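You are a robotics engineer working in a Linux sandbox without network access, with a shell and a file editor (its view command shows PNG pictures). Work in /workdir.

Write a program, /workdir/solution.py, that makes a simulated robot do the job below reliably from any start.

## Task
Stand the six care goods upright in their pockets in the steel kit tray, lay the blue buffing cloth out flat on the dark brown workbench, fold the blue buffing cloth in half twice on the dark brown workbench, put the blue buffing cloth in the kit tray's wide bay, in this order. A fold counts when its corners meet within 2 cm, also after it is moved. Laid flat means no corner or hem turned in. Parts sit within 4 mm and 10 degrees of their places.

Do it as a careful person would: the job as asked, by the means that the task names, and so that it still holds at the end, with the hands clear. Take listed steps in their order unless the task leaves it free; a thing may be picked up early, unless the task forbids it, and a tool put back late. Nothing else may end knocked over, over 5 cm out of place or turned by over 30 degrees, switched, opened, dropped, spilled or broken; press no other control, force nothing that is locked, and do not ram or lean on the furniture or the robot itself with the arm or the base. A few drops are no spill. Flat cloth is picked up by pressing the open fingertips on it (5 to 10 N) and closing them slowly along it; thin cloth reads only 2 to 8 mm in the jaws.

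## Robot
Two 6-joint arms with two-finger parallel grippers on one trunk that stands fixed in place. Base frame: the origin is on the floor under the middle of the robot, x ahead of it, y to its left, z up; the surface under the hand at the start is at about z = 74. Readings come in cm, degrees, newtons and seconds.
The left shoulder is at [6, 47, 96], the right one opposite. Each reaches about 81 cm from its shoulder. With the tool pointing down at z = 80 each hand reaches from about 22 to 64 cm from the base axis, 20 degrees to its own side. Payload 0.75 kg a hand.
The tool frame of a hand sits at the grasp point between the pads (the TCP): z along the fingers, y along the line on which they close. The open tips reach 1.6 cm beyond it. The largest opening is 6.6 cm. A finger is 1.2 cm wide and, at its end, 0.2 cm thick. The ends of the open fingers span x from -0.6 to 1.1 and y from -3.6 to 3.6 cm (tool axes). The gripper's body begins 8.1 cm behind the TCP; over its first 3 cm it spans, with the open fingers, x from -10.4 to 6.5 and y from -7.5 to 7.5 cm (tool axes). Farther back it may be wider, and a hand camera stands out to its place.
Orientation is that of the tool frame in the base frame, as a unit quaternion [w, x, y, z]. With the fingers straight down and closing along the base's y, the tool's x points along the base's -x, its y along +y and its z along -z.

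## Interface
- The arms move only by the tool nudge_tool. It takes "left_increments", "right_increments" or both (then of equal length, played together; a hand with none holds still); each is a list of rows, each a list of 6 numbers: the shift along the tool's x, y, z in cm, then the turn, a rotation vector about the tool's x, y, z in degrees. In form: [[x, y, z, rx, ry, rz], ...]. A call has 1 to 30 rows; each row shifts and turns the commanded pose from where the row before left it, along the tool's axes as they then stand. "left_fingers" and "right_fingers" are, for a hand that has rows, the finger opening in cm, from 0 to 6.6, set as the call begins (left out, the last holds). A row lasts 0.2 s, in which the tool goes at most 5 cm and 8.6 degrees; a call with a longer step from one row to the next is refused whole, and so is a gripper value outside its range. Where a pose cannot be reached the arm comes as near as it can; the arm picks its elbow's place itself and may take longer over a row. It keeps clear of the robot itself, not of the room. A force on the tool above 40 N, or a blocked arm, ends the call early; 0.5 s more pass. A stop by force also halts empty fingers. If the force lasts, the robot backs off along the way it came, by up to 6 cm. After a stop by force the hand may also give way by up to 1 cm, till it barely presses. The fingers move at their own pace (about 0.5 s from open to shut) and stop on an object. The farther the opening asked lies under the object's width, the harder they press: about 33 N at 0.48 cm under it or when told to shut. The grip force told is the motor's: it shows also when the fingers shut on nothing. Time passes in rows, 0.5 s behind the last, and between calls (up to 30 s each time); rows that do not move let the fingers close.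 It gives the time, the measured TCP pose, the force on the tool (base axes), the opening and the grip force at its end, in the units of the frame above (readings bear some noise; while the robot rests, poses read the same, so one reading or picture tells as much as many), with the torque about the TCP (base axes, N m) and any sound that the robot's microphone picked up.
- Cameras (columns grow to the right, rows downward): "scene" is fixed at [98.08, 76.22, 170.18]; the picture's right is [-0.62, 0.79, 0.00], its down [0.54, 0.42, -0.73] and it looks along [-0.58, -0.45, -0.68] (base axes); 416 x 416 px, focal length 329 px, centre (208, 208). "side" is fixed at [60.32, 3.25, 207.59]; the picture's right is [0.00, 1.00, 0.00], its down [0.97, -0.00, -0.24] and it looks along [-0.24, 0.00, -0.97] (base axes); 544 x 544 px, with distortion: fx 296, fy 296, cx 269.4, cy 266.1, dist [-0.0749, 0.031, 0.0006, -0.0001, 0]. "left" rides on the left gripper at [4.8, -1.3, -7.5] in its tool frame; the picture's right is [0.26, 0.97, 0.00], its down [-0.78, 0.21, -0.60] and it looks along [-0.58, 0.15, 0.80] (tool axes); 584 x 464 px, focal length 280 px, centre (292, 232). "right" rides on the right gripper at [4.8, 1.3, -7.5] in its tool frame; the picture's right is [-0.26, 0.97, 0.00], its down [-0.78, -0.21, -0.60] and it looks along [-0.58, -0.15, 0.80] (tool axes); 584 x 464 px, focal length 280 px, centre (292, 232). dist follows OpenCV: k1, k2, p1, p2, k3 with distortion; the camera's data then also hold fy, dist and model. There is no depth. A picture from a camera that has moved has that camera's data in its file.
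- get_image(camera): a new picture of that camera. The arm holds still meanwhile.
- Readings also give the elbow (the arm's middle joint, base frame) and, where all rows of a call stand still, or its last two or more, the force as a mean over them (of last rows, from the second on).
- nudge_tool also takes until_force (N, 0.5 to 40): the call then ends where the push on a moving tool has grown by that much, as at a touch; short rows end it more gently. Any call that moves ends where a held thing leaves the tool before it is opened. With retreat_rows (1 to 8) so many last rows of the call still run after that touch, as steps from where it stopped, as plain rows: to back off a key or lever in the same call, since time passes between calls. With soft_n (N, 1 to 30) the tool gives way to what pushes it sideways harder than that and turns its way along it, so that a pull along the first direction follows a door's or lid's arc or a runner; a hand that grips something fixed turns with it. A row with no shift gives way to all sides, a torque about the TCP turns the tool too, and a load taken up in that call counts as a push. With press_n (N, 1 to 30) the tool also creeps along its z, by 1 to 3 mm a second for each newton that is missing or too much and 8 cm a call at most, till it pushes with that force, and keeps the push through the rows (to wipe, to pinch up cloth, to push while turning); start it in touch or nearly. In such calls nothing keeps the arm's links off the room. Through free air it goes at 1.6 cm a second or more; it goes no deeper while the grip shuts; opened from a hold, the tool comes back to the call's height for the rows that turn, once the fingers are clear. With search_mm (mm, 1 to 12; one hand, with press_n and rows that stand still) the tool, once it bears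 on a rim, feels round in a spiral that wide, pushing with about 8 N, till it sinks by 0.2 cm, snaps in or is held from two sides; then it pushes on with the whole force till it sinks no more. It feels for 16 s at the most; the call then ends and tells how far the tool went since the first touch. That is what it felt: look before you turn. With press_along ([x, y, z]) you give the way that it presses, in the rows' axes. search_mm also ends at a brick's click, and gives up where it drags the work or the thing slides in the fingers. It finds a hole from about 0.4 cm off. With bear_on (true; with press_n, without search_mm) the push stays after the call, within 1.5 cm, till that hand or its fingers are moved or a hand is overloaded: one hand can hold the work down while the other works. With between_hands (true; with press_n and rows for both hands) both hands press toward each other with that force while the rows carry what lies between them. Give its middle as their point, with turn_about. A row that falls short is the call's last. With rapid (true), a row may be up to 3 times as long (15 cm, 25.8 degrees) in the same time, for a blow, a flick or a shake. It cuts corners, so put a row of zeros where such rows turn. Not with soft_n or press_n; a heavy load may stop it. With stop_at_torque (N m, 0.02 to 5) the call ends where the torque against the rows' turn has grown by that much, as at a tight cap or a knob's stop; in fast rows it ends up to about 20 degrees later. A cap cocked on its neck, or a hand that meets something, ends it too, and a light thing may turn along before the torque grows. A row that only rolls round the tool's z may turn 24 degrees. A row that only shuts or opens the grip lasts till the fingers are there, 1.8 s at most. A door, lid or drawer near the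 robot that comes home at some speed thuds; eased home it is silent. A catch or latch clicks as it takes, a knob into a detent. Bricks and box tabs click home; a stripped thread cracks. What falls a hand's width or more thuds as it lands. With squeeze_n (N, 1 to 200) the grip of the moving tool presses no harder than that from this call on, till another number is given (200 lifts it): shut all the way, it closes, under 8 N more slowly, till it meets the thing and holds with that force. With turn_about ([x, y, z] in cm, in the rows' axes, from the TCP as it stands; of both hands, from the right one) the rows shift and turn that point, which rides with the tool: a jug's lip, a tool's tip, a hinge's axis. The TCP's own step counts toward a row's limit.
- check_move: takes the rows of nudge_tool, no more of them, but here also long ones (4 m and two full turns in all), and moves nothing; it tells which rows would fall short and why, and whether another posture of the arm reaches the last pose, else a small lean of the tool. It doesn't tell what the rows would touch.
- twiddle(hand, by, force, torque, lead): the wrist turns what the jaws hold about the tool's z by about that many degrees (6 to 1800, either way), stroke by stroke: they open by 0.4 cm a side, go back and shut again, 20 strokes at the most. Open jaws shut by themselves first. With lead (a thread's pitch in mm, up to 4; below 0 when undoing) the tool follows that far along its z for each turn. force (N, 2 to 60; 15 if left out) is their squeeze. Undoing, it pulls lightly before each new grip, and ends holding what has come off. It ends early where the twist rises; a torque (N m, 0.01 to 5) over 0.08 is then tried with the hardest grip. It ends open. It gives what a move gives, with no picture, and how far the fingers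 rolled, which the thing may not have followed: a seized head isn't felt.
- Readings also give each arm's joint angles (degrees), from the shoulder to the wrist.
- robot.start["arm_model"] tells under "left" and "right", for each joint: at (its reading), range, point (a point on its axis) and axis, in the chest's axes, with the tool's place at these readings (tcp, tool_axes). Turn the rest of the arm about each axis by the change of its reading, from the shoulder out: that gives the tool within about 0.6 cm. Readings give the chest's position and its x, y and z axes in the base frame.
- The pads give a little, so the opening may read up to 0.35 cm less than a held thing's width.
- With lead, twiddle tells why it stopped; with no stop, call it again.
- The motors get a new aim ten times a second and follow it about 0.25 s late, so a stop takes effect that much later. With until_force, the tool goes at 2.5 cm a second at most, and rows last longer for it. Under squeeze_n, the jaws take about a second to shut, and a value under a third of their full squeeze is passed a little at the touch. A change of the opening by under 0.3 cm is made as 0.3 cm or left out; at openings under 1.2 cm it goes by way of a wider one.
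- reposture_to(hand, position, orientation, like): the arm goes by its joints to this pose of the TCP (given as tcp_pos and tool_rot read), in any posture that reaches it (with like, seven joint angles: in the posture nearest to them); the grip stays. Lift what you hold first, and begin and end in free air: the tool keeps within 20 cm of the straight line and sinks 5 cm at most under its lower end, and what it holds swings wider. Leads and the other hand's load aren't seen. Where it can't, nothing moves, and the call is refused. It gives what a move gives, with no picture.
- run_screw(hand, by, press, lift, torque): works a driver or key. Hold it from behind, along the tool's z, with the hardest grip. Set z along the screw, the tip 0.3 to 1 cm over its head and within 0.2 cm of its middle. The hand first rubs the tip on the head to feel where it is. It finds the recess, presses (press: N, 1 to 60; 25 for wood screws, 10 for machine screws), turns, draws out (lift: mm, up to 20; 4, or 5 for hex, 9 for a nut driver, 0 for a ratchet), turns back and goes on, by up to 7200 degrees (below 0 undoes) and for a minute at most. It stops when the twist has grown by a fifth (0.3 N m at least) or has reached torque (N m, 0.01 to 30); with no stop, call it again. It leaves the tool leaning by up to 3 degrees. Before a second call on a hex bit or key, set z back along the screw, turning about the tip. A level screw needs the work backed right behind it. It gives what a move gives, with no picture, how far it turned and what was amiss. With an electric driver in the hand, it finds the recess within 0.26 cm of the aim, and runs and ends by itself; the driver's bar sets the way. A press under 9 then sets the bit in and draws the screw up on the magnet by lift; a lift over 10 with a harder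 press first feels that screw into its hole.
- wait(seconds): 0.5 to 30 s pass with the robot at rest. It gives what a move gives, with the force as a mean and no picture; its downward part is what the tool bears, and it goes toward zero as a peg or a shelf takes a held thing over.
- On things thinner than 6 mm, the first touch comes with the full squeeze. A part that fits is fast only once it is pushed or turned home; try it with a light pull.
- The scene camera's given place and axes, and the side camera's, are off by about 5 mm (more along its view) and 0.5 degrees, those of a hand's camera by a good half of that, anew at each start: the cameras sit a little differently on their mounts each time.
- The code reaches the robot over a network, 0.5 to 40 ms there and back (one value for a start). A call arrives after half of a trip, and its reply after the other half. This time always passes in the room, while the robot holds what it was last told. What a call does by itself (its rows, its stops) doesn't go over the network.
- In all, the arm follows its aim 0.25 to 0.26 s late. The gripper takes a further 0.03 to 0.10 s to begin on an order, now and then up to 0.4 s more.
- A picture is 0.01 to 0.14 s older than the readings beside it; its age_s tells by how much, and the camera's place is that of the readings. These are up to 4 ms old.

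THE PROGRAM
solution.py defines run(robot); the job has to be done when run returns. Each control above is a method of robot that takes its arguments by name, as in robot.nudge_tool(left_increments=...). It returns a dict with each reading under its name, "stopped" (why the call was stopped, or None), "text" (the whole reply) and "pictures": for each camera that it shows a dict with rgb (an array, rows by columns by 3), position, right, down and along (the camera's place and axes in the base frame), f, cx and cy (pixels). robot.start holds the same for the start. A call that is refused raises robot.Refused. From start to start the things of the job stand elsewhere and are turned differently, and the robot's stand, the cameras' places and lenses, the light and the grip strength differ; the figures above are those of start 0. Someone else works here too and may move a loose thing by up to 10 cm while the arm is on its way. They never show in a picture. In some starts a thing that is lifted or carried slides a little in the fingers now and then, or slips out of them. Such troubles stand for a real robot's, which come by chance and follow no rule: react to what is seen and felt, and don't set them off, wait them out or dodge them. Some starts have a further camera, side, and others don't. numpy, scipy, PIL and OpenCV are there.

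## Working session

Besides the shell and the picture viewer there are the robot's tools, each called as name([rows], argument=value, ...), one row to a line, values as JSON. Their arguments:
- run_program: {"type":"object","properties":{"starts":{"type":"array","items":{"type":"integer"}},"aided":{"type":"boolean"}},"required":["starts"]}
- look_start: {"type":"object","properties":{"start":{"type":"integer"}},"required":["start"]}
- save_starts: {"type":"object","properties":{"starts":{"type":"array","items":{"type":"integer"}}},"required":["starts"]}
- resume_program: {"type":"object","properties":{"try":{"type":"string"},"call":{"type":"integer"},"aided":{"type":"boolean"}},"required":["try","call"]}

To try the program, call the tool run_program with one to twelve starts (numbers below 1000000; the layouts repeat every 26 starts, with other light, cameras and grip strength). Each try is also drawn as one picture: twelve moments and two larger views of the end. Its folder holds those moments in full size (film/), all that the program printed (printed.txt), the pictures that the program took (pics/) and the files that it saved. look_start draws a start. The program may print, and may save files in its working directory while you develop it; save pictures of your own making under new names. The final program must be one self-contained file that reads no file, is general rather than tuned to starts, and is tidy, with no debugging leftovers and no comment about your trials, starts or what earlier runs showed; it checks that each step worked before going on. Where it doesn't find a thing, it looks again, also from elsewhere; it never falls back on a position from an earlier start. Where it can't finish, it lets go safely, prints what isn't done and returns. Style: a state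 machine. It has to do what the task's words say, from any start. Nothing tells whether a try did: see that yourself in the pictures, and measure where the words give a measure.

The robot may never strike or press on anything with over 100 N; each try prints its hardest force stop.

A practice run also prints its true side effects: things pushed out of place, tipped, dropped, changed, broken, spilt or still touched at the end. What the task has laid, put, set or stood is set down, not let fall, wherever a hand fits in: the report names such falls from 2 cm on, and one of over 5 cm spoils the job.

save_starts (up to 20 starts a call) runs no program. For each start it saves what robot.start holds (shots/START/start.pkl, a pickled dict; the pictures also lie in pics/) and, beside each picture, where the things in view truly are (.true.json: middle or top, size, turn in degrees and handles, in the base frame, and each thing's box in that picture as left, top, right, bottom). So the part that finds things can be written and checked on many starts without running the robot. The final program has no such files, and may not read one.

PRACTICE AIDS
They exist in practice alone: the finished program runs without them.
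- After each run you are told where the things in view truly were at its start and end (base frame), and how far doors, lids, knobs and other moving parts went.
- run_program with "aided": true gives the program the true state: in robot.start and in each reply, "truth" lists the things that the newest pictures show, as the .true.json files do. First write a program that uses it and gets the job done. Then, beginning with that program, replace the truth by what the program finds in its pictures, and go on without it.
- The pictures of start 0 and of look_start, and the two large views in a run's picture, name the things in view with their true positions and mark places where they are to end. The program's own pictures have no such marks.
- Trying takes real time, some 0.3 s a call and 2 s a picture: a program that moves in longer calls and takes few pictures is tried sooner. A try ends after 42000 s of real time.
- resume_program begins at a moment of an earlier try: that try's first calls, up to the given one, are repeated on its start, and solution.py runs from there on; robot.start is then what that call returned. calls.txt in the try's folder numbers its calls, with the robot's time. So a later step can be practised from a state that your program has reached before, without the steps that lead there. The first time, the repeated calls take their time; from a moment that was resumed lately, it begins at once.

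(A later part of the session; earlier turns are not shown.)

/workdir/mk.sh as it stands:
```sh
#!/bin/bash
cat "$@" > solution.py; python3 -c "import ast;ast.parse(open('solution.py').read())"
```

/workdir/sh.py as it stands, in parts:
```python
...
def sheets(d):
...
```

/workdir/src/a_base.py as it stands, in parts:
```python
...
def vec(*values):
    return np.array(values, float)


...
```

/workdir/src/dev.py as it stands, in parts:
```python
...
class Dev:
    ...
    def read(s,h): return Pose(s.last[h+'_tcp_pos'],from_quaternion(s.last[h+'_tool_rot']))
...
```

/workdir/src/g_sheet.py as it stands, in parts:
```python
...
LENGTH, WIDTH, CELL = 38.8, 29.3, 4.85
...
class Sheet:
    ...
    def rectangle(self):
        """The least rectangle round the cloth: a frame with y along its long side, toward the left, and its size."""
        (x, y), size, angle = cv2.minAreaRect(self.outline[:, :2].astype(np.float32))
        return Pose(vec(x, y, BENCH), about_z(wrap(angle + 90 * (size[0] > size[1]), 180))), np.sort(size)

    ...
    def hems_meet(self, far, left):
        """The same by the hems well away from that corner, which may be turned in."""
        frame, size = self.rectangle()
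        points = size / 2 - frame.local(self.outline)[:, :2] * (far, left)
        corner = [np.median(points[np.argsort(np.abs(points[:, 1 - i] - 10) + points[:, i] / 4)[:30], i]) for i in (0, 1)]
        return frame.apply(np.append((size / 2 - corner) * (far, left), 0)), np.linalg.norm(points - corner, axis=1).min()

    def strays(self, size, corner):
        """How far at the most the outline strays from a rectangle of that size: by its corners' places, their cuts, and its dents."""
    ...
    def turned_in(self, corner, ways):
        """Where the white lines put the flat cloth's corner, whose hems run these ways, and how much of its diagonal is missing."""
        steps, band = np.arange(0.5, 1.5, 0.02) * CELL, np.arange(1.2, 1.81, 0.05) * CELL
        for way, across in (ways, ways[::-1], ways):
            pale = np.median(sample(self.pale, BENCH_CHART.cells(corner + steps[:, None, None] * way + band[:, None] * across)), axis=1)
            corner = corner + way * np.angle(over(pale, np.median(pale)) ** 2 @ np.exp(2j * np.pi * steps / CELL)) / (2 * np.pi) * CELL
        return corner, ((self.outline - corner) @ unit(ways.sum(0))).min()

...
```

```bash
cd /workdir && cat src/dev3.py; cat an.py sh.py o.sh cl.sh | head -120
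```

```text
import pickle, time
LOG=[]; OUT=open('out.txt','w'); T0=time.time(); WHY=collections.Counter()
np.set_printoptions(linewidth=200,suppress=True,precision=2,legacy='1.25')
class Spy:
    def __init__(s,r): s.r=r; s.start=r.start; s.Refused=r.Refused; s.clock=r.start.get('clock',0); s.truth=r.start.get('truth'); s.n=0; s.last=r.start; s.aided='truth' in r.start; SPY.append(s)
    def __getattr__(s,name):
        def call(**k):
            try: r=getattr(s.r,name)(**k)
            except s.Refused as e: P('REFUSED',name,str(e)[:200]); s.n+=1; raise
            s.n+=1; s.clock=r.get('clock',s.clock); s.truth=r.get('truth',s.truth); s.aided|='truth' in r
            if 'clock' in r: s.last=r
            extra={k:v for k,v in r.items() if k not in ('text','pictures','truth','stopped','clock','chest position','chest axes') and not k.startswith(('left_','right_')) and 'joints allow' not in k and 'stops so far' not in k}
            if extra and name!='get_image': P('EXTRA',name,str(extra)[:400])
            if r.get('stopped'): P('STOPPED',name,r['stopped'])
            return r
        return call
V={}; SPY=[]; JOBS=[]; GAUGE=[np.zeros(3)]
def P(*a): print('[%d %.0fs]'%(SPY[0].n,SPY[0].clock),*a,file=OUT,flush=True)
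def true(name): return [t for t in (SPY[0].truth or []) if name in t['name']]
def CLOTH(tag,grip=None):
    if not SPY[0].aided: return
    cams=JOBS[0].body.fixed_cameras
    if grip is not None: JOBS[0].body.look(grip.arm); LOG[-1]['tag']=tag; cams=[None]+cams
    if tag=='decide': cams=[None]+cams
    TRUTH.clear()
    for cam in cams:
        if cam: SPY[0].get_image(camera=cam)
        if true('blue'): break
    else: return P('TRUE',tag,'not seen')
    t=true('blue')[0]; tr=true('steel kit tray')
    if tr: GAUGE[0]=flat(JOBS[0].world.tray.p-tr[0]['centre'])
    c=np.array(t['own_corners'])+GAUGE[0]; d=np.sort(spatial.distance.pdist(c)); h=np.sort(spatial.distance.pdist(c[:,:2]))
    TRUTH[:]=[d,t]
    if tag in('down','FINAL','hang'):
        l=JOBS[0].world.tray.local(c); P('TRUE',tag,'x',(l[:,0]-BAY).round(1),'y',l[:,1].round(1),'z',(c[:,2]-FLOOR).round(1),'top',t['top_z'],'max %.1f'%d[-1])
    elif grip is None: P('TRUE',tag,'open',t['lies_open'],'top',t['top_z'],(c-BENCH*UP).round(1).tolist(),'gaps',d.round(1),'level %.1f'%h[-1])
    else: P('TRUE',tag,'in',((c-grip.hem)@grip.inward).round(1),'side',((c-grip.hem)@grip.side).round(1),'z',(c[:,2]-BENCH).round(1),'top',t['top_z'],'max %.1f'%d[-1])
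VIEWS=[]; TRUTH=[]; OPT=eval('dict(%s)'%open('/workdir/opts.txt').read())
def EXTRA(job,point,tag='bay',ds=(26,30,34),clear=87):
    a=job.left; qs=list(itertools.islice(a.viewpoints(point,ds,clear),24)); got=qs[:1]
    while qs and len(got)<3: got.append(max(qs,key=lambda q:min(norm(a.camera_at(q)[0].p-a.camera_at(g)[0].p) for g in got)))
    for q in got: job.body.travel(a,q,fingers=OPEN); job.body.look(a); LOG[-1]['tag']=tag
_decide=ClothJob.decide
def decide(s):
    r=_decide(s); P('VERDICT',r.__name__)
    if OPT.get('spots') and len(s.done)>1:
        f,size=s.sheet.rectangle()
        if len(s.done)==2:
            for a in s.arms:
                q=next(a.viewpoints(f.apply((0,a.sign*13,0.5)),(24,28,32),81),None); s.body.park(s.body.other(a))
                if q is not None: s.body.travel(a,q,fingers=OPEN); s.body.look(a); LOG[-1]['tag']='strip'
        else: s.body.park(s.right); EXTRA(s,f.p+UP,'quarter',(22,26,30),82)
    if TRUTH and OPT.get('gate'):
        d,t=TRUTH
        if r.__name__=='fold_again' and d[1]>2.3: P('GATE strip'); s.done=[]; r=s.spread
        if r.__name__=='stow' and d[-1]>3.2: P('GATE quarter'); s.done=[]; r=s.pull
    return None if OPT.get('once') and r.__name__ in('spread','pull') and s.attempts['first fold'] else r
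ClothJob.decide=decide
_add=Sheet.add
def add(s,v):
    if not s.sharpness.any(): VIEWS.clear()
    VIEWS.append(v); _add(s,v)
Sheet.add=add
def SHOW(job):
    sheet=job.sheet; im=np.zeros(BENCH_CHART.shape+(3,),np.uint8); best=np.zeros(BENCH_CHART.shape)
    for v in VIEWS:
        s=sharpness(v,CLOTH_POINTS); b=s>best; im[b]=sample(v.rgb,v.project(CLOTH_POINTS))[b]; best[b]=s[b]
    im=(255*(im/255.)**0.7).astype(np.uint8)
    for t in sheet.tips(): cv2.circle(im,tuple(np.round(BENCH_CHART.cells(t.place)).astype(int).tolist()),4,(255,0,0),1)
    im=cv2.getRectSubPix(im,(260,300),tuple(map(float,BENCH_CHART.cells(sheet.outline.mean(0))))).transpose(1,0,2)[::-1,::-1]
    cv2.imwrite('sheet_%04d.jpg'%SPY[0].n,np.ascontiguousarray(im[:,:,::-1])); P('  views',len(VIEWS))
_look=Body.look
def look(self,arm):
    v=_look(self,arm); v.n=SPY[0].n
    LOG.append(dict(n=SPY[0].n,side=arm.side,q=arm.q.copy(),pose=(v.pose.p,v.pose.R),mount=(arm.mount.p,arm.mount.R),opening=arm.opening,truth=SPY[0].truth,errors=arm.errors.copy(),tint=v.bench_tint))
    return v
Body.look=look
def dump(**k): pickle.dump(dict(log=LOG,start={a:b for a,b in SPY[0].start.items() if a!='pictures'},**k),open('log.pkl','wb'))
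def bare_view(v):
    for k in ('smooth','shade','tint','tint_bounds','rgb'): v.__dict__.pop(k,None)
    v.likenesses={}; return v
class Saver(pickle.Pickler):
    def persistent_id(s,o):
        if isinstance(o,type) and globals().get(o.__name__) is o and o.__module__==Pose.__module__: return ('cls',o.__name__)
        if isinstance(o,Spy): return ('robot',)
        if isinstance(o,Kind): return ('kind',o.name)
        if isinstance(o,np.ndarray) and o.shape[:2]==(464,584) and o.dtype==np.float32: return ('none',)
class Loader(pickle.Unpickler):
    def persistent_load(s,p): return None if p[0]=='none' else globals()[p[1]] if p[0]=='cls' else SPY[0] if p[0]=='robot' else KINDS[p[1]]
def mark(r): return [r['clock']]+list(r['left_tcp_pos'])+list(r['right_tcp_pos'])
def keep(job,state):
    import gzip
    with gzip.open('ck_%d.pkz'%SPY[0].n,'wb',1) as f:
        pickle.dump(dict(n=SPY[0].n,mark=mark(SPY[0].last),state=state),f); Saver(f).dump(job)
    P('KEPT',state)
def opener(f):
    import gzip
    return gzip.open(f,'rb') if f.endswith('z') else open(f,'rb')
def revive():
    import glob
    m=np.array(mark(SPY[0].start)); best=[]
    for f in glob.glob('/workdir/runs/*/ck_*.pk?'):
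        h=pickle.load(opener(f)); d=np.abs(np.array(h['mark'])-m); best.append((d[0]*0.05+d[1:].sum(),f))
    d,f=min(best,key=lambda b:(round(b[0],2),[-ord(c) for c in b[1]]))
    with opener(f) as fh: h=pickle.load(fh); job=Loader(fh).load()
    (job.world.__dict__).setdefault('cramped',[]); job.__dict__.setdefault('holds',[]); hasattr(job,'hands') and (job.hands.__dict__.setdefault('calibration',job.job.calibration), job.hands.__dict__.setdefault('blanks',{}), job.hands.__dict__.setdefault('pinches',{}), job.__dict__.setdefault('missed',False), job.sheet and job.sheet.__dict__.setdefault('height',0.2)); SPY[0].n=h['n']; P('REVIVED',f,'%.2f'%d,h['state']); job.body.note(SPY[0].start)
    if d>1.0:
        for arm in job.body.arms: job.body.synchronise(arm)
    return job,h['state']
KEEP={'chart_bench','fold_once','fold_again','stow','spread','groom','pull'}
def drive(job,state):
    while state:
        if state.__name__ in KEEP: keep(job,state.__name__)
        if state.__name__ in('spread','pull','turn_over') and time.time()-T0>OPT.get('real',1e9): return P('TIME')
        if state.__name__=='choose' and (not OPT.get('goods',1) or OPT.get('goods')=='auto' and job.world.tray.p[1]>39): return
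        if state.__name__ in OPT.get('stop',()): return
        WHY.clear(); t=time.time()
        try: state=state()
        except Trouble as trouble: state=job.recover(state,trouble)
        if WHY: P('  why',dict(WHY))
Machine.run=drive
def variant():
    L=open('/workdir/variants.txt').read().strip().split('\n'); open('/workdir/variants.txt','w').write('\n'.join(L[1:]+L[:1])); P('VARIANT',L[0]); return eval('dict(%s)'%L[0])
def main(robot):
    if robot.start['clock']<1:
        job=Job(robot); JOBS.append(job); job.run(job.wake); state='finish'
    else:
        job,state=revive(); JOBS.append(job); V.update(variant())
        for k in V:
            if k.isupper() and len(k)>1: setattr(FaceGrip,k,V[k])
    if isinstance(job,Job):
        job=ClothJob(job); state='chart_bench'
    job.run(getattr(job,V.get('state',state))); job.job.finish(); P('END',job.done,dict(job.attempts))
def run(robot):
    robot=Spy(robot)
    try: main(robot)
    except Exception:
        import traceback; P(traceback.format_exc()); print('EXC')
    P('real',time.time()-T0)
    dump()
import sys,pickle,json,glob,os
for _f in sorted(glob.glob('/workdir/src/[a-z]_*.py')): exec(compile(open(_f).read(),_f,'exec'))
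np.set_printoptions(linewidth=200,suppress=True,precision=2)
def load(d):
    st,log=pickle.load(open(f'runs/{d}/log.pkl','rb'))
    chest=Pose(st['chest position'],np.array(st['chest axes']).T)
    K={h:Kinematics(st['arm_model'][h],chest) for h in('left','right')}
    return st,log,K
def rd(r,h): return Pose(r[h+'_tcp_pos'],from_quaternion(r[h+'_tool_rot']))
def shot(s):
    st=pickle.load(open(f'shots/{s}/start.pkl','rb')); th={}
    for f in sorted(glob.glob(f'shots/{s}/pics/*.true.json')):
        for t in json.load(open(f))['things']: th[(t['name'],tuple(t.get('centre',t.get('top'))))]=t
    return st,list(th.values())
def named(th,n): return [t for t in th if t['name']==n]
def save(f,rgb): cv2.imwrite('v/'+f,np.ascontiguousarray(rgb[:,:,::-1]),[cv2.IMWRITE_JPEG_QUALITY,92])
def grid(ims,cols):
    ims=list(ims)
    while len(ims)%cols: ims.append(ims[0]*0)
    return np.vstack([np.hstack(ims[i:i+cols]) for i in range(0,len(ims),cols)])
def hand_views(d,want=lambda e:True):
    L=pickle.load(open(f'runs/{d}/log.pkl','rb')); out=[]
    fs=sorted([f[:-4] for f in glob.glob(f'runs/{d}/pics/*.png') if f.endswith(('_left.png','_right.png'))],key=lambda f:int(os.path.basename(f).split('_')[0]))
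    fs=fs[-len(L['log']):]
    for e,f in zip(L['log'],fs):
        assert f.endswith(e["side"])
        if not want(e): continue
        j=json.load(open(f+'.json')); j['rgb']=cv2.imread(f+'.png')[:,:,::-1]
        v=View(j); v.given=v.pose; v.pose=Pose(*e['pose']); v.q=e['q']; v.e=e; v.bench_tint=e.get('tint',v.bench_tint); v.f=f; v.n=e['n']; v.side=e['side']
        v.tool=v.pose@Pose(*e['mount']).inverse()
        for side in(-1,1): v.hide(v.tool.apply(finger_points(side,e['opening'])),6)
        out.append(v)
    return L,out
TRUE={'bottle':'polish bottle','jar':'wax jar','bar':'buffing bar','block':'scouring block','brush':'hand brush'}
def draw(im,v,t,col=(0,255,255),k=1,off=(0,0)):
    for c,_,px in t.drawn(v): cv2.polylines(im,[np.round(((px+0.5-off)*k-0.5)*16).astype(np.int32)],True,col,1,cv2.LINE_AA,4)
def crop(v,ts,size=260,r=6.0,c=None):
    c=ts[0].middle if c is None else c; p=v.project(c); r=v.focal[0]*r/v.pose.local(c)[2]; k=size/2/r; off=p+0.5-r
    im=cv2.warpAffine(v.rgb,np.array([[k,0,(0.5-off[0])*k-0.5],[0,k,(0.5-off[1])*k-0.5]]),(size,size),flags=cv2.INTER_CUBIC)
    im=(255*(im/255.)**0.75).astype(np.uint8)
    for t in ts: draw(im,v,t,k=k,off=off)
    return im
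exec(open('an.py').read())
import re,gzip
def P(*a): pass
WHY=collections.Counter()
class Loader(pickle.Unpickler):
    def persistent_load(s,p): return None if p[0] in('none','robot') else globals()[p[1]] if p[0]=='cls' else KINDS[p[1]]
def job_of(f):
    with (gzip.open(f) if f.endswith('z') else open(f,'rb')) as fh: pickle.load(fh); return Loader(fh).load()
def sheets(d):
    L,vs=hand_views(d); world=job_of(sorted(glob.glob('runs/%s/ck_*.pkz'%d),key=os.path.getmtime)[-1]).world; true=None
    for l in open('runs/%s/out.txt'%d):
        m=re.match(r'\[(\d+) .*TRUE decide open (\S+) top (\S+) (\[\[.*\]\])',l)
        if m: true=(float(m[2]),float(m[3]),np.array(eval(m[4]))+BENCH*UP)
        m=re.match(r'\[(\d+) .* views (\d+)',l)
        if m:
            s=Sheet(world); s.n=int(m[1]); s.true=true; s.run=d; s.views=[v for v in vs if v.n<=s.n][-int(m[2]):]
            for v in s.views: s.add(v)
            yield s
def mosaic(sheet,r=27,k=1.3,lines=(),text=''):
    im=np.zeros(BENCH_CHART.shape+(3,),np.uint8); best=np.zeros(BENCH_CHART.shape)
    for v in sheet.views:
        s=sharpness(v,CLOTH_POINTS); b=s>best; im[b]=sample(v.rgb,v.project(CLOTH_POINTS))[b]; best[b]=s[b]
    im=(255*(im/255.)**0.7).astype(np.uint8); px=lambda p:tuple(np.round(BENCH_CHART.cells(p)).astype(int).tolist())
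    for t in sheet.tips(): cv2.circle(im,px(t.place),4,(255,0,0),1)
    if sheet.true:
        for c in sheet.true[2]: cv2.circle(im,px(c),1,(255,255,0),2)
    for i,(a,b) in enumerate(lines): cv2.line(im,px(a),px(b),((0,255,0),(255,0,255))[i>0],1)
    im=cv2.getRectSubPix(im,(int(r*8),int(r*10)),tuple(map(float,BENCH_CHART.cells(sheet.rectangle()[0].p)))).transpose(1,0,2)[::-1,::-1]
    im=cv2.resize(np.ascontiguousarray(im),None,fx=k,fy=k); cv2.putText(im,'%s/%d %s'%(sheet.run.replace('_start','.'),sheet.n,text),(2,12),0,0.42,(255,255,0)); return im
#!/bin/bash
for r in "$@"; do for d in runs/${r}_start*; do echo "== $d"; cut -c1-${W:-190} $d/out.txt | grep -av "tray share\|KEPT\|DONE\|END\|REVIVED\|offset\|views"; done; done
#!/bin/bash
# cl.sh RUN [pattern] [width]: cloth log
for d in runs/$1_start*; do echo "== $d"; sed -n '/KEPT chart_bench\|REVIVED/,$p' $d/out.txt | grep -E "${2:-TRUE decide|shape|VERDICT|GATE|TROUBLE|STOPPED|PULL|FINAL|END|real}" | sed 's/array//g; s/  */ /g; s/\[\[.*\]\] gaps/gaps/; s/TRUE decide //' | cut -c1-${3:-110}; done
```

```bash
cd /workdir && echo "x=0" > variants.txt && ./mk.sh src/[a-k]_*.py src/dev3.py && cat > t.py <<'E'
exec(open('sh.py').read())
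for s in sheets('178_start29'):
    f=s.rectangle()[0]
    print(s.n, s.strays(vec(WIDTH,LENGTH),s.hems_meet))
    for far,left in itertools.product((1,-1),(1,-1)):
        c,ways=s.hems_meet(far,left)[0], -(f.R[:, :2]*(far,left)).T
        c2,m=s.turned_in(c,ways); print('  ',far,left,(c2-c)[:2],'%.2f'%m)
E
python3 t.py; ./o.sh 178 | tail -30
```

```text
[378 728s]   span 30.8 lag 1.01
[381 730s] K hang d02 8.2 d13 9.7 [[24.1, 15.8, 28.6], [26.9, 18.3, 5.7], [23.9, -17.8, 6.1], [21.1, -13.2, 27.8]] top 104.9
[383 746s] K hang later d02 8.2 d13 9.8 [[24.2, 15.7, 28.7], [26.9, 18.3, 5.8], [24.0, -17.8, 6.2], [21.1, -13.1, 27.9]] top 105.0
[396 777s] K laid d02 6.6 d13 11.0 [[54.0, 15.7, 0.3], [34.6, 18.0, 2.1], [32.7, -20.5, 0.1], [51.6, -15.5, 0.4]] top 77.4
[396 777s] CORNER 1 [33.34 19.15 74.  ] cut 1.2
[402 790s]   touch (3.68, 0.29)
[405 792s]   hover (3.31, 0.71)
[406 794s]   at (0.41, 0.53)
[408 795s]   at (0.65, 1.47)
[410 796s]   at (1.59, 1.23)
[412 798s]   at (-1.11, 0.48)
[415 799s] K first d02 6.5 d13 10.0 [[53.8, 15.9, 0.2], [33.8, 18.7, 1.3], [32.7, -20.5, 0.1], [51.6, -15.5, 0.4]] top 77.3
[421 810s]   pressed left lean 0.0 [-0.3  0.2 -0. ] F 6.7
[424 812s] K second d02 6.5 d13 10.4 [[53.8, 15.9, 0.2], [34.0, 18.4, 1.5], [32.7, -20.5, 0.1], [51.6, -15.5, 0.4]] top 77.3
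[438 838s]   pressed right lean 0.0 [-0.1 -0.   0.1] F 11.9
[439 839s]   aside [ 0.46 -0.2 ] 0.08
[440 840s]   pinched right 0.29 [0.26 0.09]
[444 848s]   pressed left lean 0.0 [-0.3  0.1  0.1] F 7.1
[445 849s]   aside [0.26 0.21] 0.07
[446 850s]   pinched left 0.26 [ 0.06 -0.12]
[447 855s]   span 26.4 lag 0.13
[448 856s]   span 27.5 lag 0.19
[449 857s]   span 28.7 lag 0.26
[450 858s]   span 29.7 lag 0.43
[451 858s]   span 30.6 lag 0.74
[452 859s]   span 30.9 lag 1.66
[455 862s] K hang d02 8.5 d13 7.9 [[61.1, 16.6, 5.3], [57.1, 13.8, 27.6], [57.0, -16.3, 27.8], [59.0, -20.3, 5.4]] top 105.2
[456 867s]   iron [True, True]
[474 898s] K laid d02 -0.0 d13 0.2 [[54.3, 17.4, 1.4], [25.3, 18.4, 0.3], [24.9, -21.3, 0.1], [53.8, -20.7, 1.1]] top 75.4
[475 903s] real 1521.538959980011Traceback (most recent call last):
  File "/workdir/t.py", line 2, in <module>
    for s in sheets('178_start29'):
             ~~~~~~^^^^^^^^^^^^^^^
  File "<string>", line 10, in sheets
IndexError: list index out of range
```

run_program(starts=[38,44,49,46], aided=true)

```text
start 38: the program ran to its end; ended at 1573 s after 816 calls; force stops 0; side effects: none; picture: runs/179_start38/film.png
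truly, at the start (base frame, cm): steel kit tray middle [42.7, 53.8, 75.4], turned 178.0 degrees; polish bottle middle [65.7, 52.1, 78.4], turned 144.0 degrees; wax jar middle [55.4, 26.3, 76.0], turned -40.0 degrees; buffing bar middle [60.6, 62.2, 77.1], turned 110.0 degrees; buffing bar middle [72.5, 29.5, 77.1], turned 23.0 degrees; scouring block middle [58.8, 15.4, 76.3], turned -26.0 degrees; hand brush middle [75.3, 36.9, 76.5], turned -147.0 degrees; blue buffing cloth middle [40.2, 12.0, 76.5], its own corners [[42.5, 6.4, 74.1], [52.0, 7.4, 74.1], [44.3, 7.2, 77.4], [29.4, 20.2, 74.1]], 19% lying open; dark brown workbench top [60.0, -10.5, 74.0], turned -90.0 degrees; kit tray's wide bay top [39.2, 53.9, 74.4], turned 178.0 degrees; washer middle [70.8, -14.7, 76.0], turned -90.0 degrees; sleeve nut middle [72.8, -12.5, 76.3], turned 36.0 degrees
truly, at the end (base frame, cm): steel kit tray middle [42.7, 53.8, 75.4], turned 178.0 degrees; polish bottle middle [65.7, 52.1, 78.4], turned 144.0 degrees; wax jar middle [55.4, 26.3, 76.0], turned -40.0 degrees; buffing bar middle [60.6, 62.2, 77.1], turned 110.0 degrees; buffing bar middle [72.5, 29.5, 77.1], turned 23.0 degrees; scouring block middle [58.8, 15.4, 76.3], turned -26.0 degrees; hand brush middle [75.3, 36.9, 76.5], turned -147.0 degrees; blue buffing cloth middle [40.9, -9.3, 74.2], its own corners [[26.1, 10.3, 74.1], [54.3, 9.8, 75.4], [55.5, -28.8, 74.3], [27.1, -28.6, 74.1]], 99% lying open; dark brown workbench top [60.0, -10.5, 74.0], turned -90.0 degrees; kit tray's wide bay top [39.2, 53.9, 74.4], turned 178.0 degrees

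start 44: the program ran to its end; ended at 1631 s after 890 calls; force stops 0; side effects: none; picture: runs/179_start44/film.png
truly, at the start (base frame, cm): steel kit tray middle [40.3, 40.8, 75.4], turned -86.0 degrees; polish bottle middle [59.4, 44.7, 78.4], turned -26.0 degrees; wax jar middle [68.7, 23.3, 76.0], turned -82.0 degrees; buffing bar middle [68.2, 62.6, 77.1], turned 155.0 degrees; buffing bar middle [65.2, 57.6, 77.1], turned -5.0 degrees; scouring block middle [72.7, 46.2, 76.3], turned -35.0 degrees; hand brush middle [61.1, 25.0, 76.5], turned 36.0 degrees; blue buffing cloth middle [38.7, 10.0, 76.5], its own corners [[40.6, 3.9, 74.1], [50.3, 5.0, 74.1], [42.8, 3.8, 78.4], [26.4, 16.6, 74.2]], 18% lying open; dark brown workbench top [60.0, -10.5, 74.0], turned -90.0 degrees; kit tray's wide bay top [40.5, 37.3, 74.4], turned -86.0 degrees
truly, at the end (base frame, cm): steel kit tray middle [40.3, 40.8, 75.4], turned -86.0 degrees; polish bottle middle [59.4, 44.7, 78.4], turned -26.0 degrees; wax jar middle [68.7, 23.3, 76.0], turned -82.0 degrees; buffing bar middle [68.2, 62.6, 77.1], turned 155.0 degrees; buffing bar middle [65.2, 57.6, 77.1], turned -5.0 degrees; scouring block middle [72.7, 46.2, 76.3], turned -35.0 degrees; hand brush middle [61.1, 25.0, 76.5], turned 36.0 degrees; blue buffing cloth middle [54.9, -3.6, 74.7], its own corners [[44.1, 4.7, 74.2], [54.8, -20.6, 74.4], [52.2, -18.7, 74.5], [45.7, 8.6, 74.8]], 33% lying open; dark brown workbench top [60.0, -10.5, 74.0], turned -90.0 degrees; kit tray's wide bay top [40.5, 37.3, 74.4], turned -86.0 degrees

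start 49: the program ran to its end; ended at 1453 s after 813 calls; force stops 0; side effects: none; picture: runs/179_start49/film.png
truly, at the start (base frame, cm): steel kit tray middle [39.5, 43.4, 75.4], turned -89.0 degrees; polish bottle middle [71.1, 54.0, 78.4], turned -175.0 degrees; wax jar middle [57.4, 20.2, 76.0], turned -75.0 degrees; buffing bar middle [71.6, 41.8, 77.1], turned -151.0 degrees; buffing bar middle [65.7, 39.9, 77.1], turned -127.0 degrees; scouring block middle [61.3, 50.2, 76.3], turned -79.0 degrees; hand brush middle [59.0, 33.5, 76.5], turned 108.0 degrees; blue buffing cloth middle [38.1, 10.7, 77.1], its own corners [[39.3, 5.4, 74.1], [46.6, 3.0, 74.9], [41.3, 6.7, 77.6], [33.1, 19.4, 74.1]], 17% lying open; dark brown workbench top [60.0, -10.5, 74.0], turned -90.0 degrees; kit tray's wide bay top [39.5, 39.9, 74.4], turned -89.0 degrees
truly, at the end (base frame, cm): steel kit tray middle [39.5, 43.4, 75.4], turned -89.0 degrees; polish bottle middle [71.1, 54.0, 78.4], turned -175.0 degrees; wax jar middle [57.4, 20.2, 76.0], turned -75.0 degrees; buffing bar middle [71.6, 41.8, 77.1], turned -151.0 degrees; buffing bar middle [65.7, 39.9, 77.1], turned -127.0 degrees; scouring block middle [61.3, 50.2, 76.3], turned -79.0 degrees; hand brush middle [59.0, 33.5, 76.5], turned 108.0 degrees; blue buffing cloth middle [47.8, -21.9, 74.2], its own corners [[33.5, -41.9, 74.1], [60.3, -38.6, 74.1], [62.4, -2.1, 74.1], [33.4, -2.7, 74.1]], 98% lying open; dark brown workbench top [60.0, -10.5, 74.0], turned -90.0 degrees; kit tray's wide bay top [39.5, 39.9, 74.4], turned -89.0 degrees

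start 46: the program ran to its end; ended at 1225 s after 680 calls; force stops 0; side effects: none; picture: runs/179_start46/film.png
truly, at the start (base frame, cm): steel kit tray middle [38.0, 33.4, 75.4], turned -90.0 degrees; polish bottle middle [55.5, 28.5, 78.4], turned 39.0 degrees; wax jar middle [64.7, 12.3, 76.0], turned 86.0 degrees; buffing bar middle [73.6, 42.3, 77.1], turned 46.0 degrees; buffing bar middle [73.8, 32.1, 77.1], turned 169.0 degrees; scouring block middle [74.5, 19.5, 76.3], turned 27.0 degrees; hand brush middle [58.5, 37.2, 76.5], turned -103.0 degrees; blue buffing cloth middle [40.9, -12.1, 76.5], its own corners [[43.7, -18.2, 74.1], [53.2, -16.0, 74.1], [44.9, -17.9, 78.3], [28.1, -6.3, 74.2]], 19% lying open; dark brown workbench top [60.0, -30.5, 74.0], turned -90.0 degrees; kit tray's wide bay top [38.0, 29.9, 74.4], turned -90.0 degrees
truly, at the end (base frame, cm): steel kit tray middle [38.0, 33.4, 75.4], turned -90.0 degrees; polish bottle middle [55.5, 28.5, 78.4], turned 39.0 degrees; wax jar middle [64.7, 12.3, 76.0], turned 86.0 degrees; buffing bar middle [73.6, 42.3, 77.1], turned 46.0 degrees; buffing bar middle [73.8, 32.1, 77.1], turned 169.0 degrees; scouring block middle [74.5, 19.5, 76.3], turned 27.0 degrees; hand brush middle [58.5, 37.2, 76.5], turned -103.0 degrees; blue buffing cloth middle [51.0, -2.2, 74.3], its own corners [[35.8, 15.5, 75.8], [54.4, 14.9, 74.2], [60.6, -20.0, 75.0], [42.3, -21.2, 76.4]], 82% lying open; dark brown workbench top [60.0, -30.5, 74.0], turned -90.0 degrees; kit tray's wide bay top [38.0, 29.9, 74.4], turned -90.0 degrees
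```

```bash
cd /workdir; ./cl.sh 179 "TRUE decide|shape|VERDICT|GATE|TROUBLE|STOPPED|PULL|FINAL|END|real|corner|groomed|FOLD2 gap|Error" 100 | sed 's/^\[\([0-9]*\) [0-9]*s\]/\1/' | awk '/VERDICT/{print $0; next} /shape/{printf "%s ", $0; next} /^[0-9]+ open/{printf "%s %s %s ", $1,$3,$5; next} {print}' | sed 's/[0-9]* shape/ /g; s/[0-9]* VERDICT/->/' | cut -c1-170
```

```text
== runs/179_start38
66 0.19 81.4   [13.39 25.9 ] [16.17 6.17 0.82] -> spread
66 PULL [51.77 7.4 ] left 240
88 0.44 77.4   [20.53 38.14] [12.06 2.28 0.82] -> spread
123 0.77 77.3   [28. 38.4] [4.84 1.04 1.15] -> spread
157 0.88 77.3   [29.81 37.85] [2.81 2.38 1.01] -> spread
164 STOPPED nudge_tool stopped in row 3 (right hand): the held thing left the tool; the comma
170 TROUBLE spread the right hand does not get hold of the cloth
178 0.88 77.2   [29.68 37.94] [2.69 1.37 1.01] -> spread
217 0.99 75.0   [29.85 39.75] [0.56 0.45 0.57] -> groom
219 corner right 1 missing 0.32
221 corner right -1 missing 0.23
224 corner left 1 missing 0.02
226 corner left -1 missing 0.38
227 TRUE groomed open 0.99 top 75.0 gaps [29.2 29.5 38.8 39.4 48.7 49.1] level 49.1
253 0.52 76.9   [16.58 40.31] [0.38 0.78 1.53]   [16.58 40.31] [7.62 1.26 1.04] -> spread
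288 0.99 75.2   [29.99 39.5 ] [0.47 0.61 0.74] -> groom
290 corner right 1 missing 0.19
292 corner right -1 missing 0.60
295 corner left 1 missing -0.17
297 corner left -1 missing 0.47
298 TRUE groomed open 0.99 top 75.2 gaps [29. 29.1 38.9 39.1 48.5 48.7] level 48.7
326 0.54 76.7   [16.28 40.54] [0.57 1.31 0.57]   [16.28 40.54] [7.41 1.22 0.76] -> spread
361 0.97 75.2   [29.78 39.54] [0.59 0.53 0.57] -> groom
363 corner right 1 missing 0.64
365 corner right -1 missing 0.49
368 corner left 1 missing 0.21
370 corner left -1 missing 0.46
371 TRUE groomed open 0.97 top 75.2 gaps [28.3 29.1 38.7 38.9 48.2 48.3] level 48.3
400 0.54 76.9   [16.21 40.53] [0.64 0.71 0.57]   [16.21 40.53] [7.38 0.93 1.34] -> spread
436 0.57 77.9   [20.33 39.94] [7.33 2.75 1.12] -> spread
436 PULL [57.15 7.45] left -74
462 0.48 77.0   [17.74 43.3 ] [8.43 4.87 1.48] -> spread
502 0.74 77.0   [28. 38.2] [5.16 1.2 2.46] -> spread
545 0.92 76.2   [29.3 38.96] [1.57 1.5 1.15] -> spread
584 0.98 75.1   [29.75 40.67] [0.52 0.55 0.38] -> groom
586 corner right 1 missing 0.48
588 corner right -1 missing 0.75
591 corner left 1 missing -0.15
593 corner left -1 missing 0.47
594 TRUE groomed open 0.98 top 75.1 gaps [28.5 29. 38.7 39.1 48. 48.8] level 48.8
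622 0.54 76.1   [16.11 40.36] [0.34 0.81 0.74]   [16.11 40.36] [7.18 0.87 0.93] -> spread
657 0.97 75.0   [29.8 40.24] [0.7 1.48 0.66] -> groom
659 corner right 1 missing 0.57
661 corner right -1 missing 0.74
664 corner left 1 missing -0.60
666 corner left -1 missing 1.36
676 corner left -1 missing -6.20
677 TRUE groomed open 0.98 top 74.9 gaps [27.7 28.5 38.2 38.7 46.9 48.4] level 48.4
679 TROUBLE fold_once the cloth does not lie as it was seen
689 0.98 74.9   [29.71 40.06] [0.46 0.94 0.57] -> groom
691 corner right 1 missing 0.43
693 corner right -1 missing 0.74
696 corner left 1 missing -0.05
698 corner left -1 missing 0.92
708 corner left -1 missing -6.19
709 TRUE groomed open 0.99 top 74.8 gaps [27.8 28.4 38.1 38.7 47.1 48.2] level 48.1
711 TROUBLE fold_once the cloth does not lie as it was seen
724 0.99 74.8   [29.84 39.75] [0.4 1.04 0.76] -> groom
726 corner left 1 missing -0.03
728 corner left -1 missing 0.89
731 corner right 1 missing 0.40
733 corner right -1 missing 0.92
735 corner right -1 missing 0.94
767 0.8 77.0   [25.71 39.56] [3.25 1.05 0.96] -> spread
806 0.99 75.4   [29.46 39.74] [0.4 1.13 0.93] -> groom
808 corner right 1 missing 0.71
810 corner right -1 missing 0.88
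813 corner left 1 missing 1.07
815 corner left 1 missing 1.06
816 END [] {'spread': 15, 'pull': 2, 'trouble': 3, 'first fold': 6}
816 real 2565.954864025116
== runs/179_start44
64 0.18 80.7   [10.99 26.15] [18.34 4.45 0.27] -> spread
64 PULL [26.62 13.78] left -108
71 TROUBLE pull there is no room to draw the cloth out
77 0.17 79.9   [13.03 23.41] [14.64 3.96 0.66] -> spread
77 PULL [30. 16.4] left 31
96 0.41 78.0   [17.07 38.62] [8.19 6.32 0.85] -> spread
129 0.5 78.3   [17.15 39.58] [7.51 4.18 0.74] -> spread
164 0.89 75.8   [29.22 39.08] [2.03 2.07 0.38] -> spread
207 0.97 76.0   [29.42 39.49] [0.57 1.14 0.82] -> groom
209 corner right 1 missing 0.67
211 corner right -1 missing 0.89
214 corner left 1 missing 1.63
216 corner left 1 missing 1.50
247 0.83 75.8   [26.55 39.15] [2.51 1.63 0.96] -> spread
284 0.99 75.2   [29.78 39.67] [0.35 2.04 0.55] -> groom
286 corner left 1 missing 0.88
288 corner left -1 missing 2.11
298 corner left -1 missing -5.07
301 TROUBLE groom the cloth does not lie as it was seen
309 0.99 74.9   [29.63 39.94] [0.6 1.87 0.46] -> groom
311 corner left 1 missing 0.82
313 corner left -1 missing 1.91
315 corner left -1 missing 1.93
343 0.87 76.2   [26.9 39.64] [2.45 2.12 0.57] -> spread
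390 0.98 75.8   [29.91 39.69] [0.63 1.99 0.57] -> groom
392 corner right 1 missing 0.25
394 corner right -1 missing 0.76
397 corner left 1 missing 2.08
405 corner left 1 missing -5.23
407 TROUBLE groom the cloth does not lie as it was seen
417 0.99 75.9   [29.78 39.8 ] [0.36 1.53 0.55] -> groom
419 corner right 1 missing 0.17
421 corner right -1 missing 0.78
424 corner left 1 missing 2.02
426 corner left 1 missing 2.02
458 0.78 77.2   [25.72 38.94] [3.2 2.14 0.85] -> spread
500 0.98 75.4   [29.65 39.75] [0.44 2.33 1.01] -> groom
502 corner left 1 missing 0.48
504 corner left -1 missing 2.35
515 corner left -1 missing -5.05
518 TROUBLE groom the cloth does not lie as it was seen
526 0.98 75.0   [29.82 39.7 ] [0.63 2.23 0.46] -> groom
528 corner left 1 missing 0.45
530 corner left -1 missing 2.02
532 corner left -1 missing 2.03
563 0.84 77.6   [26.68 39.66] [2.79 3.02 0.76] -> spread
599 0.95 75.7   [29.56 39.17] [1.27 1.1 0.82] -> groom
601 corner right 1 missing 0.03
603 corner right -1 missing 0.53
606 corner left 1 missing 1.47
608 corner left 1 missing 1.48
641 0.71 77.3   [25.42 34.84] [3.98 1.85 0.93] -> spread
685 0.97 76.4   [29.57 39.76] [0.41 2.72 0.66] -> groom
687 corner left 1 missing 0.54
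689 corner left -1 missing 2.28
697 corner left -1 missing -6.22
700 TROUBLE groom the cloth does not lie as it was seen
710 0.99 75.2   [29.55 39.98] [0.56 0.71 0.66] -> groom
712 corner left 1 missing 0.68
714 corner left -1 missing 0.85
717 corner right 1 missing 0.46
719 corner right -1 missing 0.20
720 TRUE groomed open 0.99 top 75.2 gaps [28.5 29. 39.2 39.2 48.2 49.1] level 49.1
750 0.49 75.8   [14.59 40.19] [0.63 0.55 0.46] -> fold_again
775 FOLD2 gap 2.1 over -0.1
780 0.27 76.8   [16.08 20.3 ] [0.28 0.54 0.46] -> stow
823 TRUE FINAL x [3.8 4. 5.1 4.1] y [11.2 11.8 11.2 10.8] z [0.7 0.2 0.1 0.1] top 76.3 max 1
  [16.93 22.32] [1.13 1.05 0.46] 831 0.27 76.3   [17.36 22.34] [11.76 0.95 0.55] -> pull
831 PULL [35.2 27.2] left -91
850 0.3 78.1   [14.19 31.56] [11.19 2.63 1.1 ] -> spread
889 0.33 76.5   [17.26 30.6 ] [11.25 3.03 2.1 ] -> spread
890 END [] {'spread': 16, 'pull': 3, 'trouble': 5, 'first fold': 1, 'second fold': 1, 'stow'
890 real 2586.3958213329315
== runs/179_start46
64 0.19 80.4   [12.85 26.2 ] [14.71 3.9 0.55] -> spread
64 PULL [28.03 -9.23] right 72
85 0.5 78.0   [21.09 41.83] [11.5 2.73 1.04] -> spread
120 0.58 77.3   [28.04 39.05] [15.82 2.75 0.76] -> spread
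158 0.97 75.5   [29.45 39.49] [1.31 0.99 0.55] -> groom
160 corner right 1 missing 0.25
162 corner right -1 missing 0.25
165 corner left 1 missing 0.26
167 corner left -1 missing 1.94
175 corner left -1 missing -4.32
176 TRUE groomed open 0.89 top 74.6 gaps [24.9 27.2 38.6 39.2 46.2 47.3] level 47.2
176 TROUBLE cramped [37.32 -9.49 74. ]
178 TROUBLE spread the cloth does not lie as it was seen
189 0.89 74.6   [26.23 39.2 ] [2.16 0.57 0.38] -> spread
227 0.99 75.4   [29.8 39.48] [0.59 0.98 0.76] -> groom
229 corner right 1 missing 1.04
231 corner right 1 missing 0.99
262 0.88 77.2   [29. 38.8] [1.95 2.68 0.57] -> spread
264 TROUBLE spread the left hand does not reach the cloth
273 0.88 77.2   [28.78 39. ] [1.88 2.47 0.57] -> spread
312 0.92 76.7   [28.36 40.22] [1.28 4.42 0.57] -> groom
314 corner right 1 missing 1.30
316 corner right 1 missing 1.13
350 0.85 75.9   [26.4 39. ] [2.23 0.89 0.82] -> spread
365 STOPPED nudge_tool stopped in row 1 (right hand): the held thing left the tool; the comma
367 TROUBLE spread stopped in row 1 (right hand): the held thing left the tool; the commanded
369 TROUBLE back_off there is no room to draw the cloth out
381 0.29 79.4   [21.77 21.87] [11.48 5.34 0.66] -> spread
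381 PULL [53.47 1.07] left -80
389 STOPPED nudge_tool stopped in row 3 (left hand): the held thing left the tool; the comman
412 0.37 78.4   [15.67 41.08] [10.77 4.38 1.29] -> spread
451 0.59 77.1   [27.51 37.88] [15.41 3.31 0.74] -> spread
487 0.77 77.1   [28.4 38.8] [4.83 3.12 1.5 ] -> spread
527 0.55 76.6   [21.85 46.75] [9.27 3.05 0.55] -> spread
569 0.96 75.0   [29.15 40.19] [0.88 2.52 0.57] -> groom
571 corner right 1 missing 2.53
583 corner right 1 missing -5.00
585 TROUBLE groom the cloth does not lie as it was seen
594 0.98 75.1   [29.36 39.85] [0.67 2.03 0.46] -> groom
596 corner right 1 missing 2.11
606 corner right 1 missing -5.07
608 TROUBLE groom the cloth does not lie as it was seen
617 0.97 75.1   [29.55 39.58] [0.58 1.99 0.38] -> groom
619 corner right 1 missing 2.03
630 corner right 1 missing -4.94
632 TROUBLE groom the cloth does not lie as it was seen
641 0.98 75.1   [29.67 39.73] [0.46 2.03 0.46] -> groom
643 corner right 1 missing 2.13
645 corner right 1 missing 2.13
679 0.82 76.7   [25.49 39.58] [2.55 2.14 0.74] -> spread
680 END [] {'spread': 16, 'pull': 2, 'first fold': 1, 'trouble': 7}
680 real 2568.828425168991
== runs/179_start49
66 0.17 84.6   [14.47 21.51] [16.33 2.17 1.72] -> spread
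66 PULL [38.79 5.2 ] left -43
89 0.18 80.7   [15.52 18.82] [14.96 4.57 0.82] -> spread
89 TROUBLE cramped [41.04 23. 74. ]
89 PULL [34.4 14. ] left -69
114 0.28 77.9   [12.49 35.97] [13.45 4.76 0.82] -> spread
157 0.77 76.0   [29.54 38.95] [8.89 0.68 0.76] -> spread
192 0.99 74.9   [29.62 40.05] [0.85 0.57 0.57] -> groom
194 corner right 1 missing 0.77
196 corner right -1 missing 0.32
198 TROUBLE groom row 1 steps farther than a row can; nothing moved
205 0.99 74.9   [29.63 39.92] [1.16 0.58 0.66] -> groom
207 corner right 1 missing 0.78
209 corner right -1 missing 0.24
211 TROUBLE groom row 1 steps farther than a row can; nothing moved
218 0.99 74.9   [29.63 40.11] [0.84 0.65 0.66] -> groom
220 corner right 1 missing 0.54
222 corner right -1 missing 0.23
224 TROUBLE groom row 1 steps farther than a row can; nothing moved
231 0.99 74.9   [29.83 40.05] [0.88 0.58 0.66] -> groom
233 corner right 1 missing 0.79
235 corner right -1 missing 0.24
237 TROUBLE groom row 1 steps farther than a row can; nothing moved
244 0.99 74.9   [29.63 39.97] [0.9 0.52 0.57] -> groom
246 corner right 1 missing 0.79
248 corner right -1 missing 0.25
251 corner left 1 missing 0.57
253 corner left -1 missing -0.05
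254 TRUE groomed open 0.99 top 74.9 gaps [29. 29.3 38.4 39.6 48.2 49.2] level 49.2
279 0.5 75.5   [14.98 39.39] [0.5 0.55 0.96] -> fold_again
301 FOLD2 gap 1.3 over 0.7
306 0.26 75.8   [15.54 20.25] [0.25 0.54 0.46] -> stow
345 TRUE FINAL x [6.5 6.6 6.4 6.1] y [ 9.8 10.1 10.1 9.7] z [0.1 0.2 0.4 1. ] top 76.2 max 1.
  [16.67 21.96] [1.02 0.88 0.96] 353 0.26 76.2   [16.52 21.69] [12.02 0.69 0.38] -> pull
353 PULL [49.6 33.45] left -35
376 0.43 77.4   [14.89 39. ] [8.17 4.08 1.01] -> spread
417 0.48 76.0   [15.33 39.77] [7.84 2.27 1.15] -> spread
453 0.56 77.1   [25.78 39.16] [10.89 4.6 1.99] -> spread
453 PULL [ 32.4 -10.82] right 128
474 0.42 77.3   [21.08 36.35] [10.96 3.15 1.15] -> spread
511 0.58 77.3   [29.41 32.71] [10.25 2.63 1.72] -> spread
548 0.76 76.8   [28.13 35.71] [3.52 3.71 0.82] -> spread
548 PULL [25. -5.66] right 92
571 0.39 76.9   [17.67 41.53] [12.37 2.9 1.72] -> spread
613 0.48 77.4   [20.79 45.78] [11.34 2. 0.46] -> spread
651 0.86 77.1   [28.86 37.54] [2.37 2.31 0.57] -> spread
700 0.86 77.5   [28.73 37.5 ] [2.31 1.71 0.66] -> spread
737 0.97 75.2   [29.6 39.56] [0.97 2.55 0.46] -> groom
739 corner right 1 missing 2.70
747 corner right 1 missing -4.95
749 TROUBLE groom the cloth does not lie as it was seen
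756 0.98 75.2   [29.46 40.03] [0.58 1.96 0.46] -> groom
758 corner right 1 missing 2.05
768 corner right 1 missing -4.93
770 TROUBLE groom the cloth does not lie as it was seen
777 0.98 75.2   [29.68 39.86] [0.5 1.84 0.57] -> groom
779 corner right 1 missing 2.06
781 TROUBLE groom row 1 steps farther than a row can; nothing moved
788 0.98 75.2   [29.46 39.58] [0.58 1.52 0.38] -> groom
790 corner right 1 missing 2.07
799 corner right 1 missing -4.79
801 TROUBLE groom the cloth does not lie as it was seen
808 0.98 75.2   [29.38 40.06] [0.63 1.77 0.38] -> groom
810 corner right 1 missing 2.16
812 corner right 1 missing 2.03
813 END [] {'spread': 14, 'pull': 5, 'trouble': 8, 'first fold': 1, 'second fold': 1, 'stow'
813 real 2568.773984670639
```

```bash
cd /workdir && cat ss.py; N=11 K=0.6 python3 ss.py 179_
```

```text
import sys,glob,cv2,numpy as np,os
rows=[]; n=int(os.environ.get('N',9)); k=float(os.environ.get('K',0.7))
for r in sys.argv[1:]:
  for d in sorted(glob.glob('runs/%s*'%r)):
    ims=[]
    for f in sorted(glob.glob(d+'/sheet_*.jpg')):
        im=cv2.resize(cv2.imread(f),None,fx=k,fy=k,interpolation=cv2.INTER_AREA); cv2.putText(im,d.split('/')[1].replace('start','')+'@'+str(int(f[-8:-4])),(2,12),0,0.4,(0,255,255),1); ims.append(im)
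    ims=ims[int(os.environ.get('A',0)):]
    while ims: part=ims[:n]; ims=ims[n:]; rows.append(np.hstack(part+[part[0]*0]*(n-len(part))))
cv2.imwrite('v/a.jpg',np.vstack(rows),[cv2.IMWRITE_JPEG_QUALITY,88])
```

```bash
cd /workdir; grep -a "FINAL\|BAY\|layers\|FOLD2\|TRUE free\|TRUE down\|TRUE shut" runs/179_start4[49]/out.txt | cut -c14-200; grep -a "crease\|line \|FOLD1\|TRUE decide open 0.5[0-4]" runs/179_start38/out.txt | cut -c1-220
```

```text
t44/out.txt:[750 1383s] FOLD2 [ 44.89 -42.38] [41.08 -2.93] -90 0 0.0
t44/out.txt:[752 1388s]   layers [0.5 0.1] [ 0.02 -0.36]
t44/out.txt:[770 1410s] TRUE shut 0.21 in [-0.6 -0.  38.8 38.4] side [6.7 7.2 7.8 6.5] z [0.3 1.5 0.1 0.8] top 76.4 max 39.4
t44/out.txt:[775 1424s]   layers [-0.4  0.1] [0.17 1.7 ]
t44/out.txt:[775 1424s] FOLD2 gap 2.1 over -0.1
t44/out.txt:[776 1424s] TRUE free in [39.3 40.  39.4 39. ] side [6.4 6.9 7.9 6.7] z [1.4 0.9 0.1 0.7] top 76.8 max 2.0
t44/out.txt:[801 1463s] TRUE shut 0.39 in [ 0.8 -0.3  0.   0.5] side [4.6 4.8 5.7 4.5] z [3.5 2.9 2.  2.3] top 77.5 max 2.0
t44/out.txt:[809 1481s] TRUE down x [5.8 6.2 7.2 6.2] y [10.4 11.  10.4 10.3] z [0.9 0.5 0.1 0.3] top 76.4 max 1.6
t44/out.txt:[823 1500s] TRUE FINAL x [3.8 4.  5.1 4.1] y [11.2 11.8 11.2 10.8] z [0.7 0.2 0.1 0.1] top 76.3 max 1.4
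t44/out.txt:[823 1500s]   layers [0.4 0.3] [1.02 1.45]
t44/out.txt:[823 1500s] BAY beyond [-0.25 -0.54] gap 1.3
t49/out.txt:[279 557s] FOLD2 [ 45.01 -42.51] [41.26 -3.7 ] -90 0 0.0
t49/out.txt:[281 561s]   layers [0.  0.4] [-0.09  0.  ]
t49/out.txt:[296 581s] TRUE shut 0.25 in [39.2 39.  -0.2 -0.5] side [6.9 7.1 7.2 6.7] z [0.1 0.2 0.6 0.1] top 76.2 max 39.7
t49/out.txt:[301 594s]   layers [-0.5  0.4] [-0.79  1.12]
t49/out.txt:[301 594s] FOLD2 gap 1.3 over 0.7
t49/out.txt:[302 594s] TRUE free in [39.6 39.6 39.4 39.3] side [7.  7.3 7.3 6.7] z [0.1 0.3 0.4 1.5] top 75.8 max 1.4
t49/out.txt:[325 632s] TRUE shut 0.38 in [-0.2 -0.4 -0.   0.8] side [4.8 5.3 5.1 4.9] z [1.8 1.9 2.7 3.4] top 77.4 max 1.9
t49/out.txt:[333 651s] TRUE down x [6.5 6.6 6.4 6.2] y [ 9.9 10.2 10.1  9.8] z [0.1 0.3 0.4 1. ] top 76.2 max 1.0
t49/out.txt:[345 669s] TRUE FINAL x [6.5 6.6 6.4 6.1] y [ 9.8 10.1 10.1  9.7] z [0.1 0.2 0.4 1. ] top 76.2 max 1.0
t49/out.txt:[345 669s]   layers [0.1 0.2] [0.04 0.82]
t49/out.txt:[345 669s] BAY beyond [-0.13 -0.84] gap 0.6
[227 434s] FOLD1 [(array([40.78,  5.42]), -91, 0.0), (array([ 40.21, -29.78]), 89, 0.0)] lay [ 35.5 -23.5] 6 -1 cost 3.1
[229 438s]   line 0.63 at -0.22
[237 455s]   line 0.63 at 0.27
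[253 494s] TRUE decide open 0.52 top 76.9 [[40.1, -2.3, 0.1], [36.9, -3.9, 0.1], [41.5, -43.0, 0.1], [45.9, -41.0, 0.7]] gaps [ 3.6  4.9 38.2 39.1 39.4 40.7] level 40.7
[253 494s]   crease 33333444432222222111111100000000
[253 494s]   crease 43335566653200000000000000011111
[298 583s] FOLD1 [(array([43.61,  7.32]), -94, 0.0), (array([ 41.25, -27.74]), 86, 0.0)] lay [ 35.5 -23.5] 6 -1 cost 3.1
[300 587s]   line 0.62 at -0.33
[308 600s]   line 0.70 at 0.15
[326 640s] TRUE decide open 0.54 top 76.7 [[41.5, -3.2, 0.1], [36.3, -3.4, 0.2], [41.0, -42.8, 0.1], [44.4, -42.5, 0.7]] gaps [ 3.5  5.2 39.4 39.6 39.7 39.9] level 39.9
[326 640s]   crease 66654323344443322111000000000000
[326 640s]   crease 43222345677664310000000000000000
[371 731s] FOLD1 [(array([43.74,  6.89]), -94, 0.0), (array([ 41.39, -27.92]), 86, 0.0)] lay [ 35.5 -23.5] 6 -1 cost 3.1
[373 734s]   line 0.63 at -0.34
[381 751s]   line 0.62 at 0.04
[400 792s] TRUE decide open 0.54 top 76.9 [[41.6, -3.8, 0.1], [38.0, -4.0, 0.2], [41.1, -43.4, 0.1], [44.4, -42.9, 0.3]] gaps [ 3.3  3.6 39.2 39.4 39.5 39.6] level 39.6
[400 792s]   crease 65422233444433322111000000000000
[400 792s]   crease 64322245666431000000000000000000
[594 1153s] FOLD1 [(array([40.98,  8.81]), -89, 0.0), (array([ 41.74, -26.6 ]), 91, 0.0)] lay [ 35.5 -23.5] 6 -1 cost 3.1
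[596 1156s]   line 0.62 at -0.35
[604 1173s]   line 0.63 at 0.13
[622 1213s] TRUE decide open 0.54 top 76.1 [[40.6, -3.2, 0.3], [36.7, -5.4, 0.7], [41.1, -43.2, 0.6], [44.5, -42.2, 0.9]] gaps [ 3.6  4.5 37.6 38.1 39.2 40. ] level 40.0
[622 1213s]   crease 43223566664210112233322211000000
[622 1213s]   crease 66653100000000000000111111100000
[677 1316s] FOLD1 [(array([43.44,  6.94]), -93, 0.0), (array([ 41.14, -28.29]), 87, 0.0)] lay [ 35.5 -23.5] 6 -1 cost 3.1
[709 1372s] FOLD1 [(array([40.42, 10.47]), -92, 0.0), (array([ 39.05, -24.72]), 88, 0.0)] lay [ 35.5 -23.5] 6 -1 cost 3.1
```

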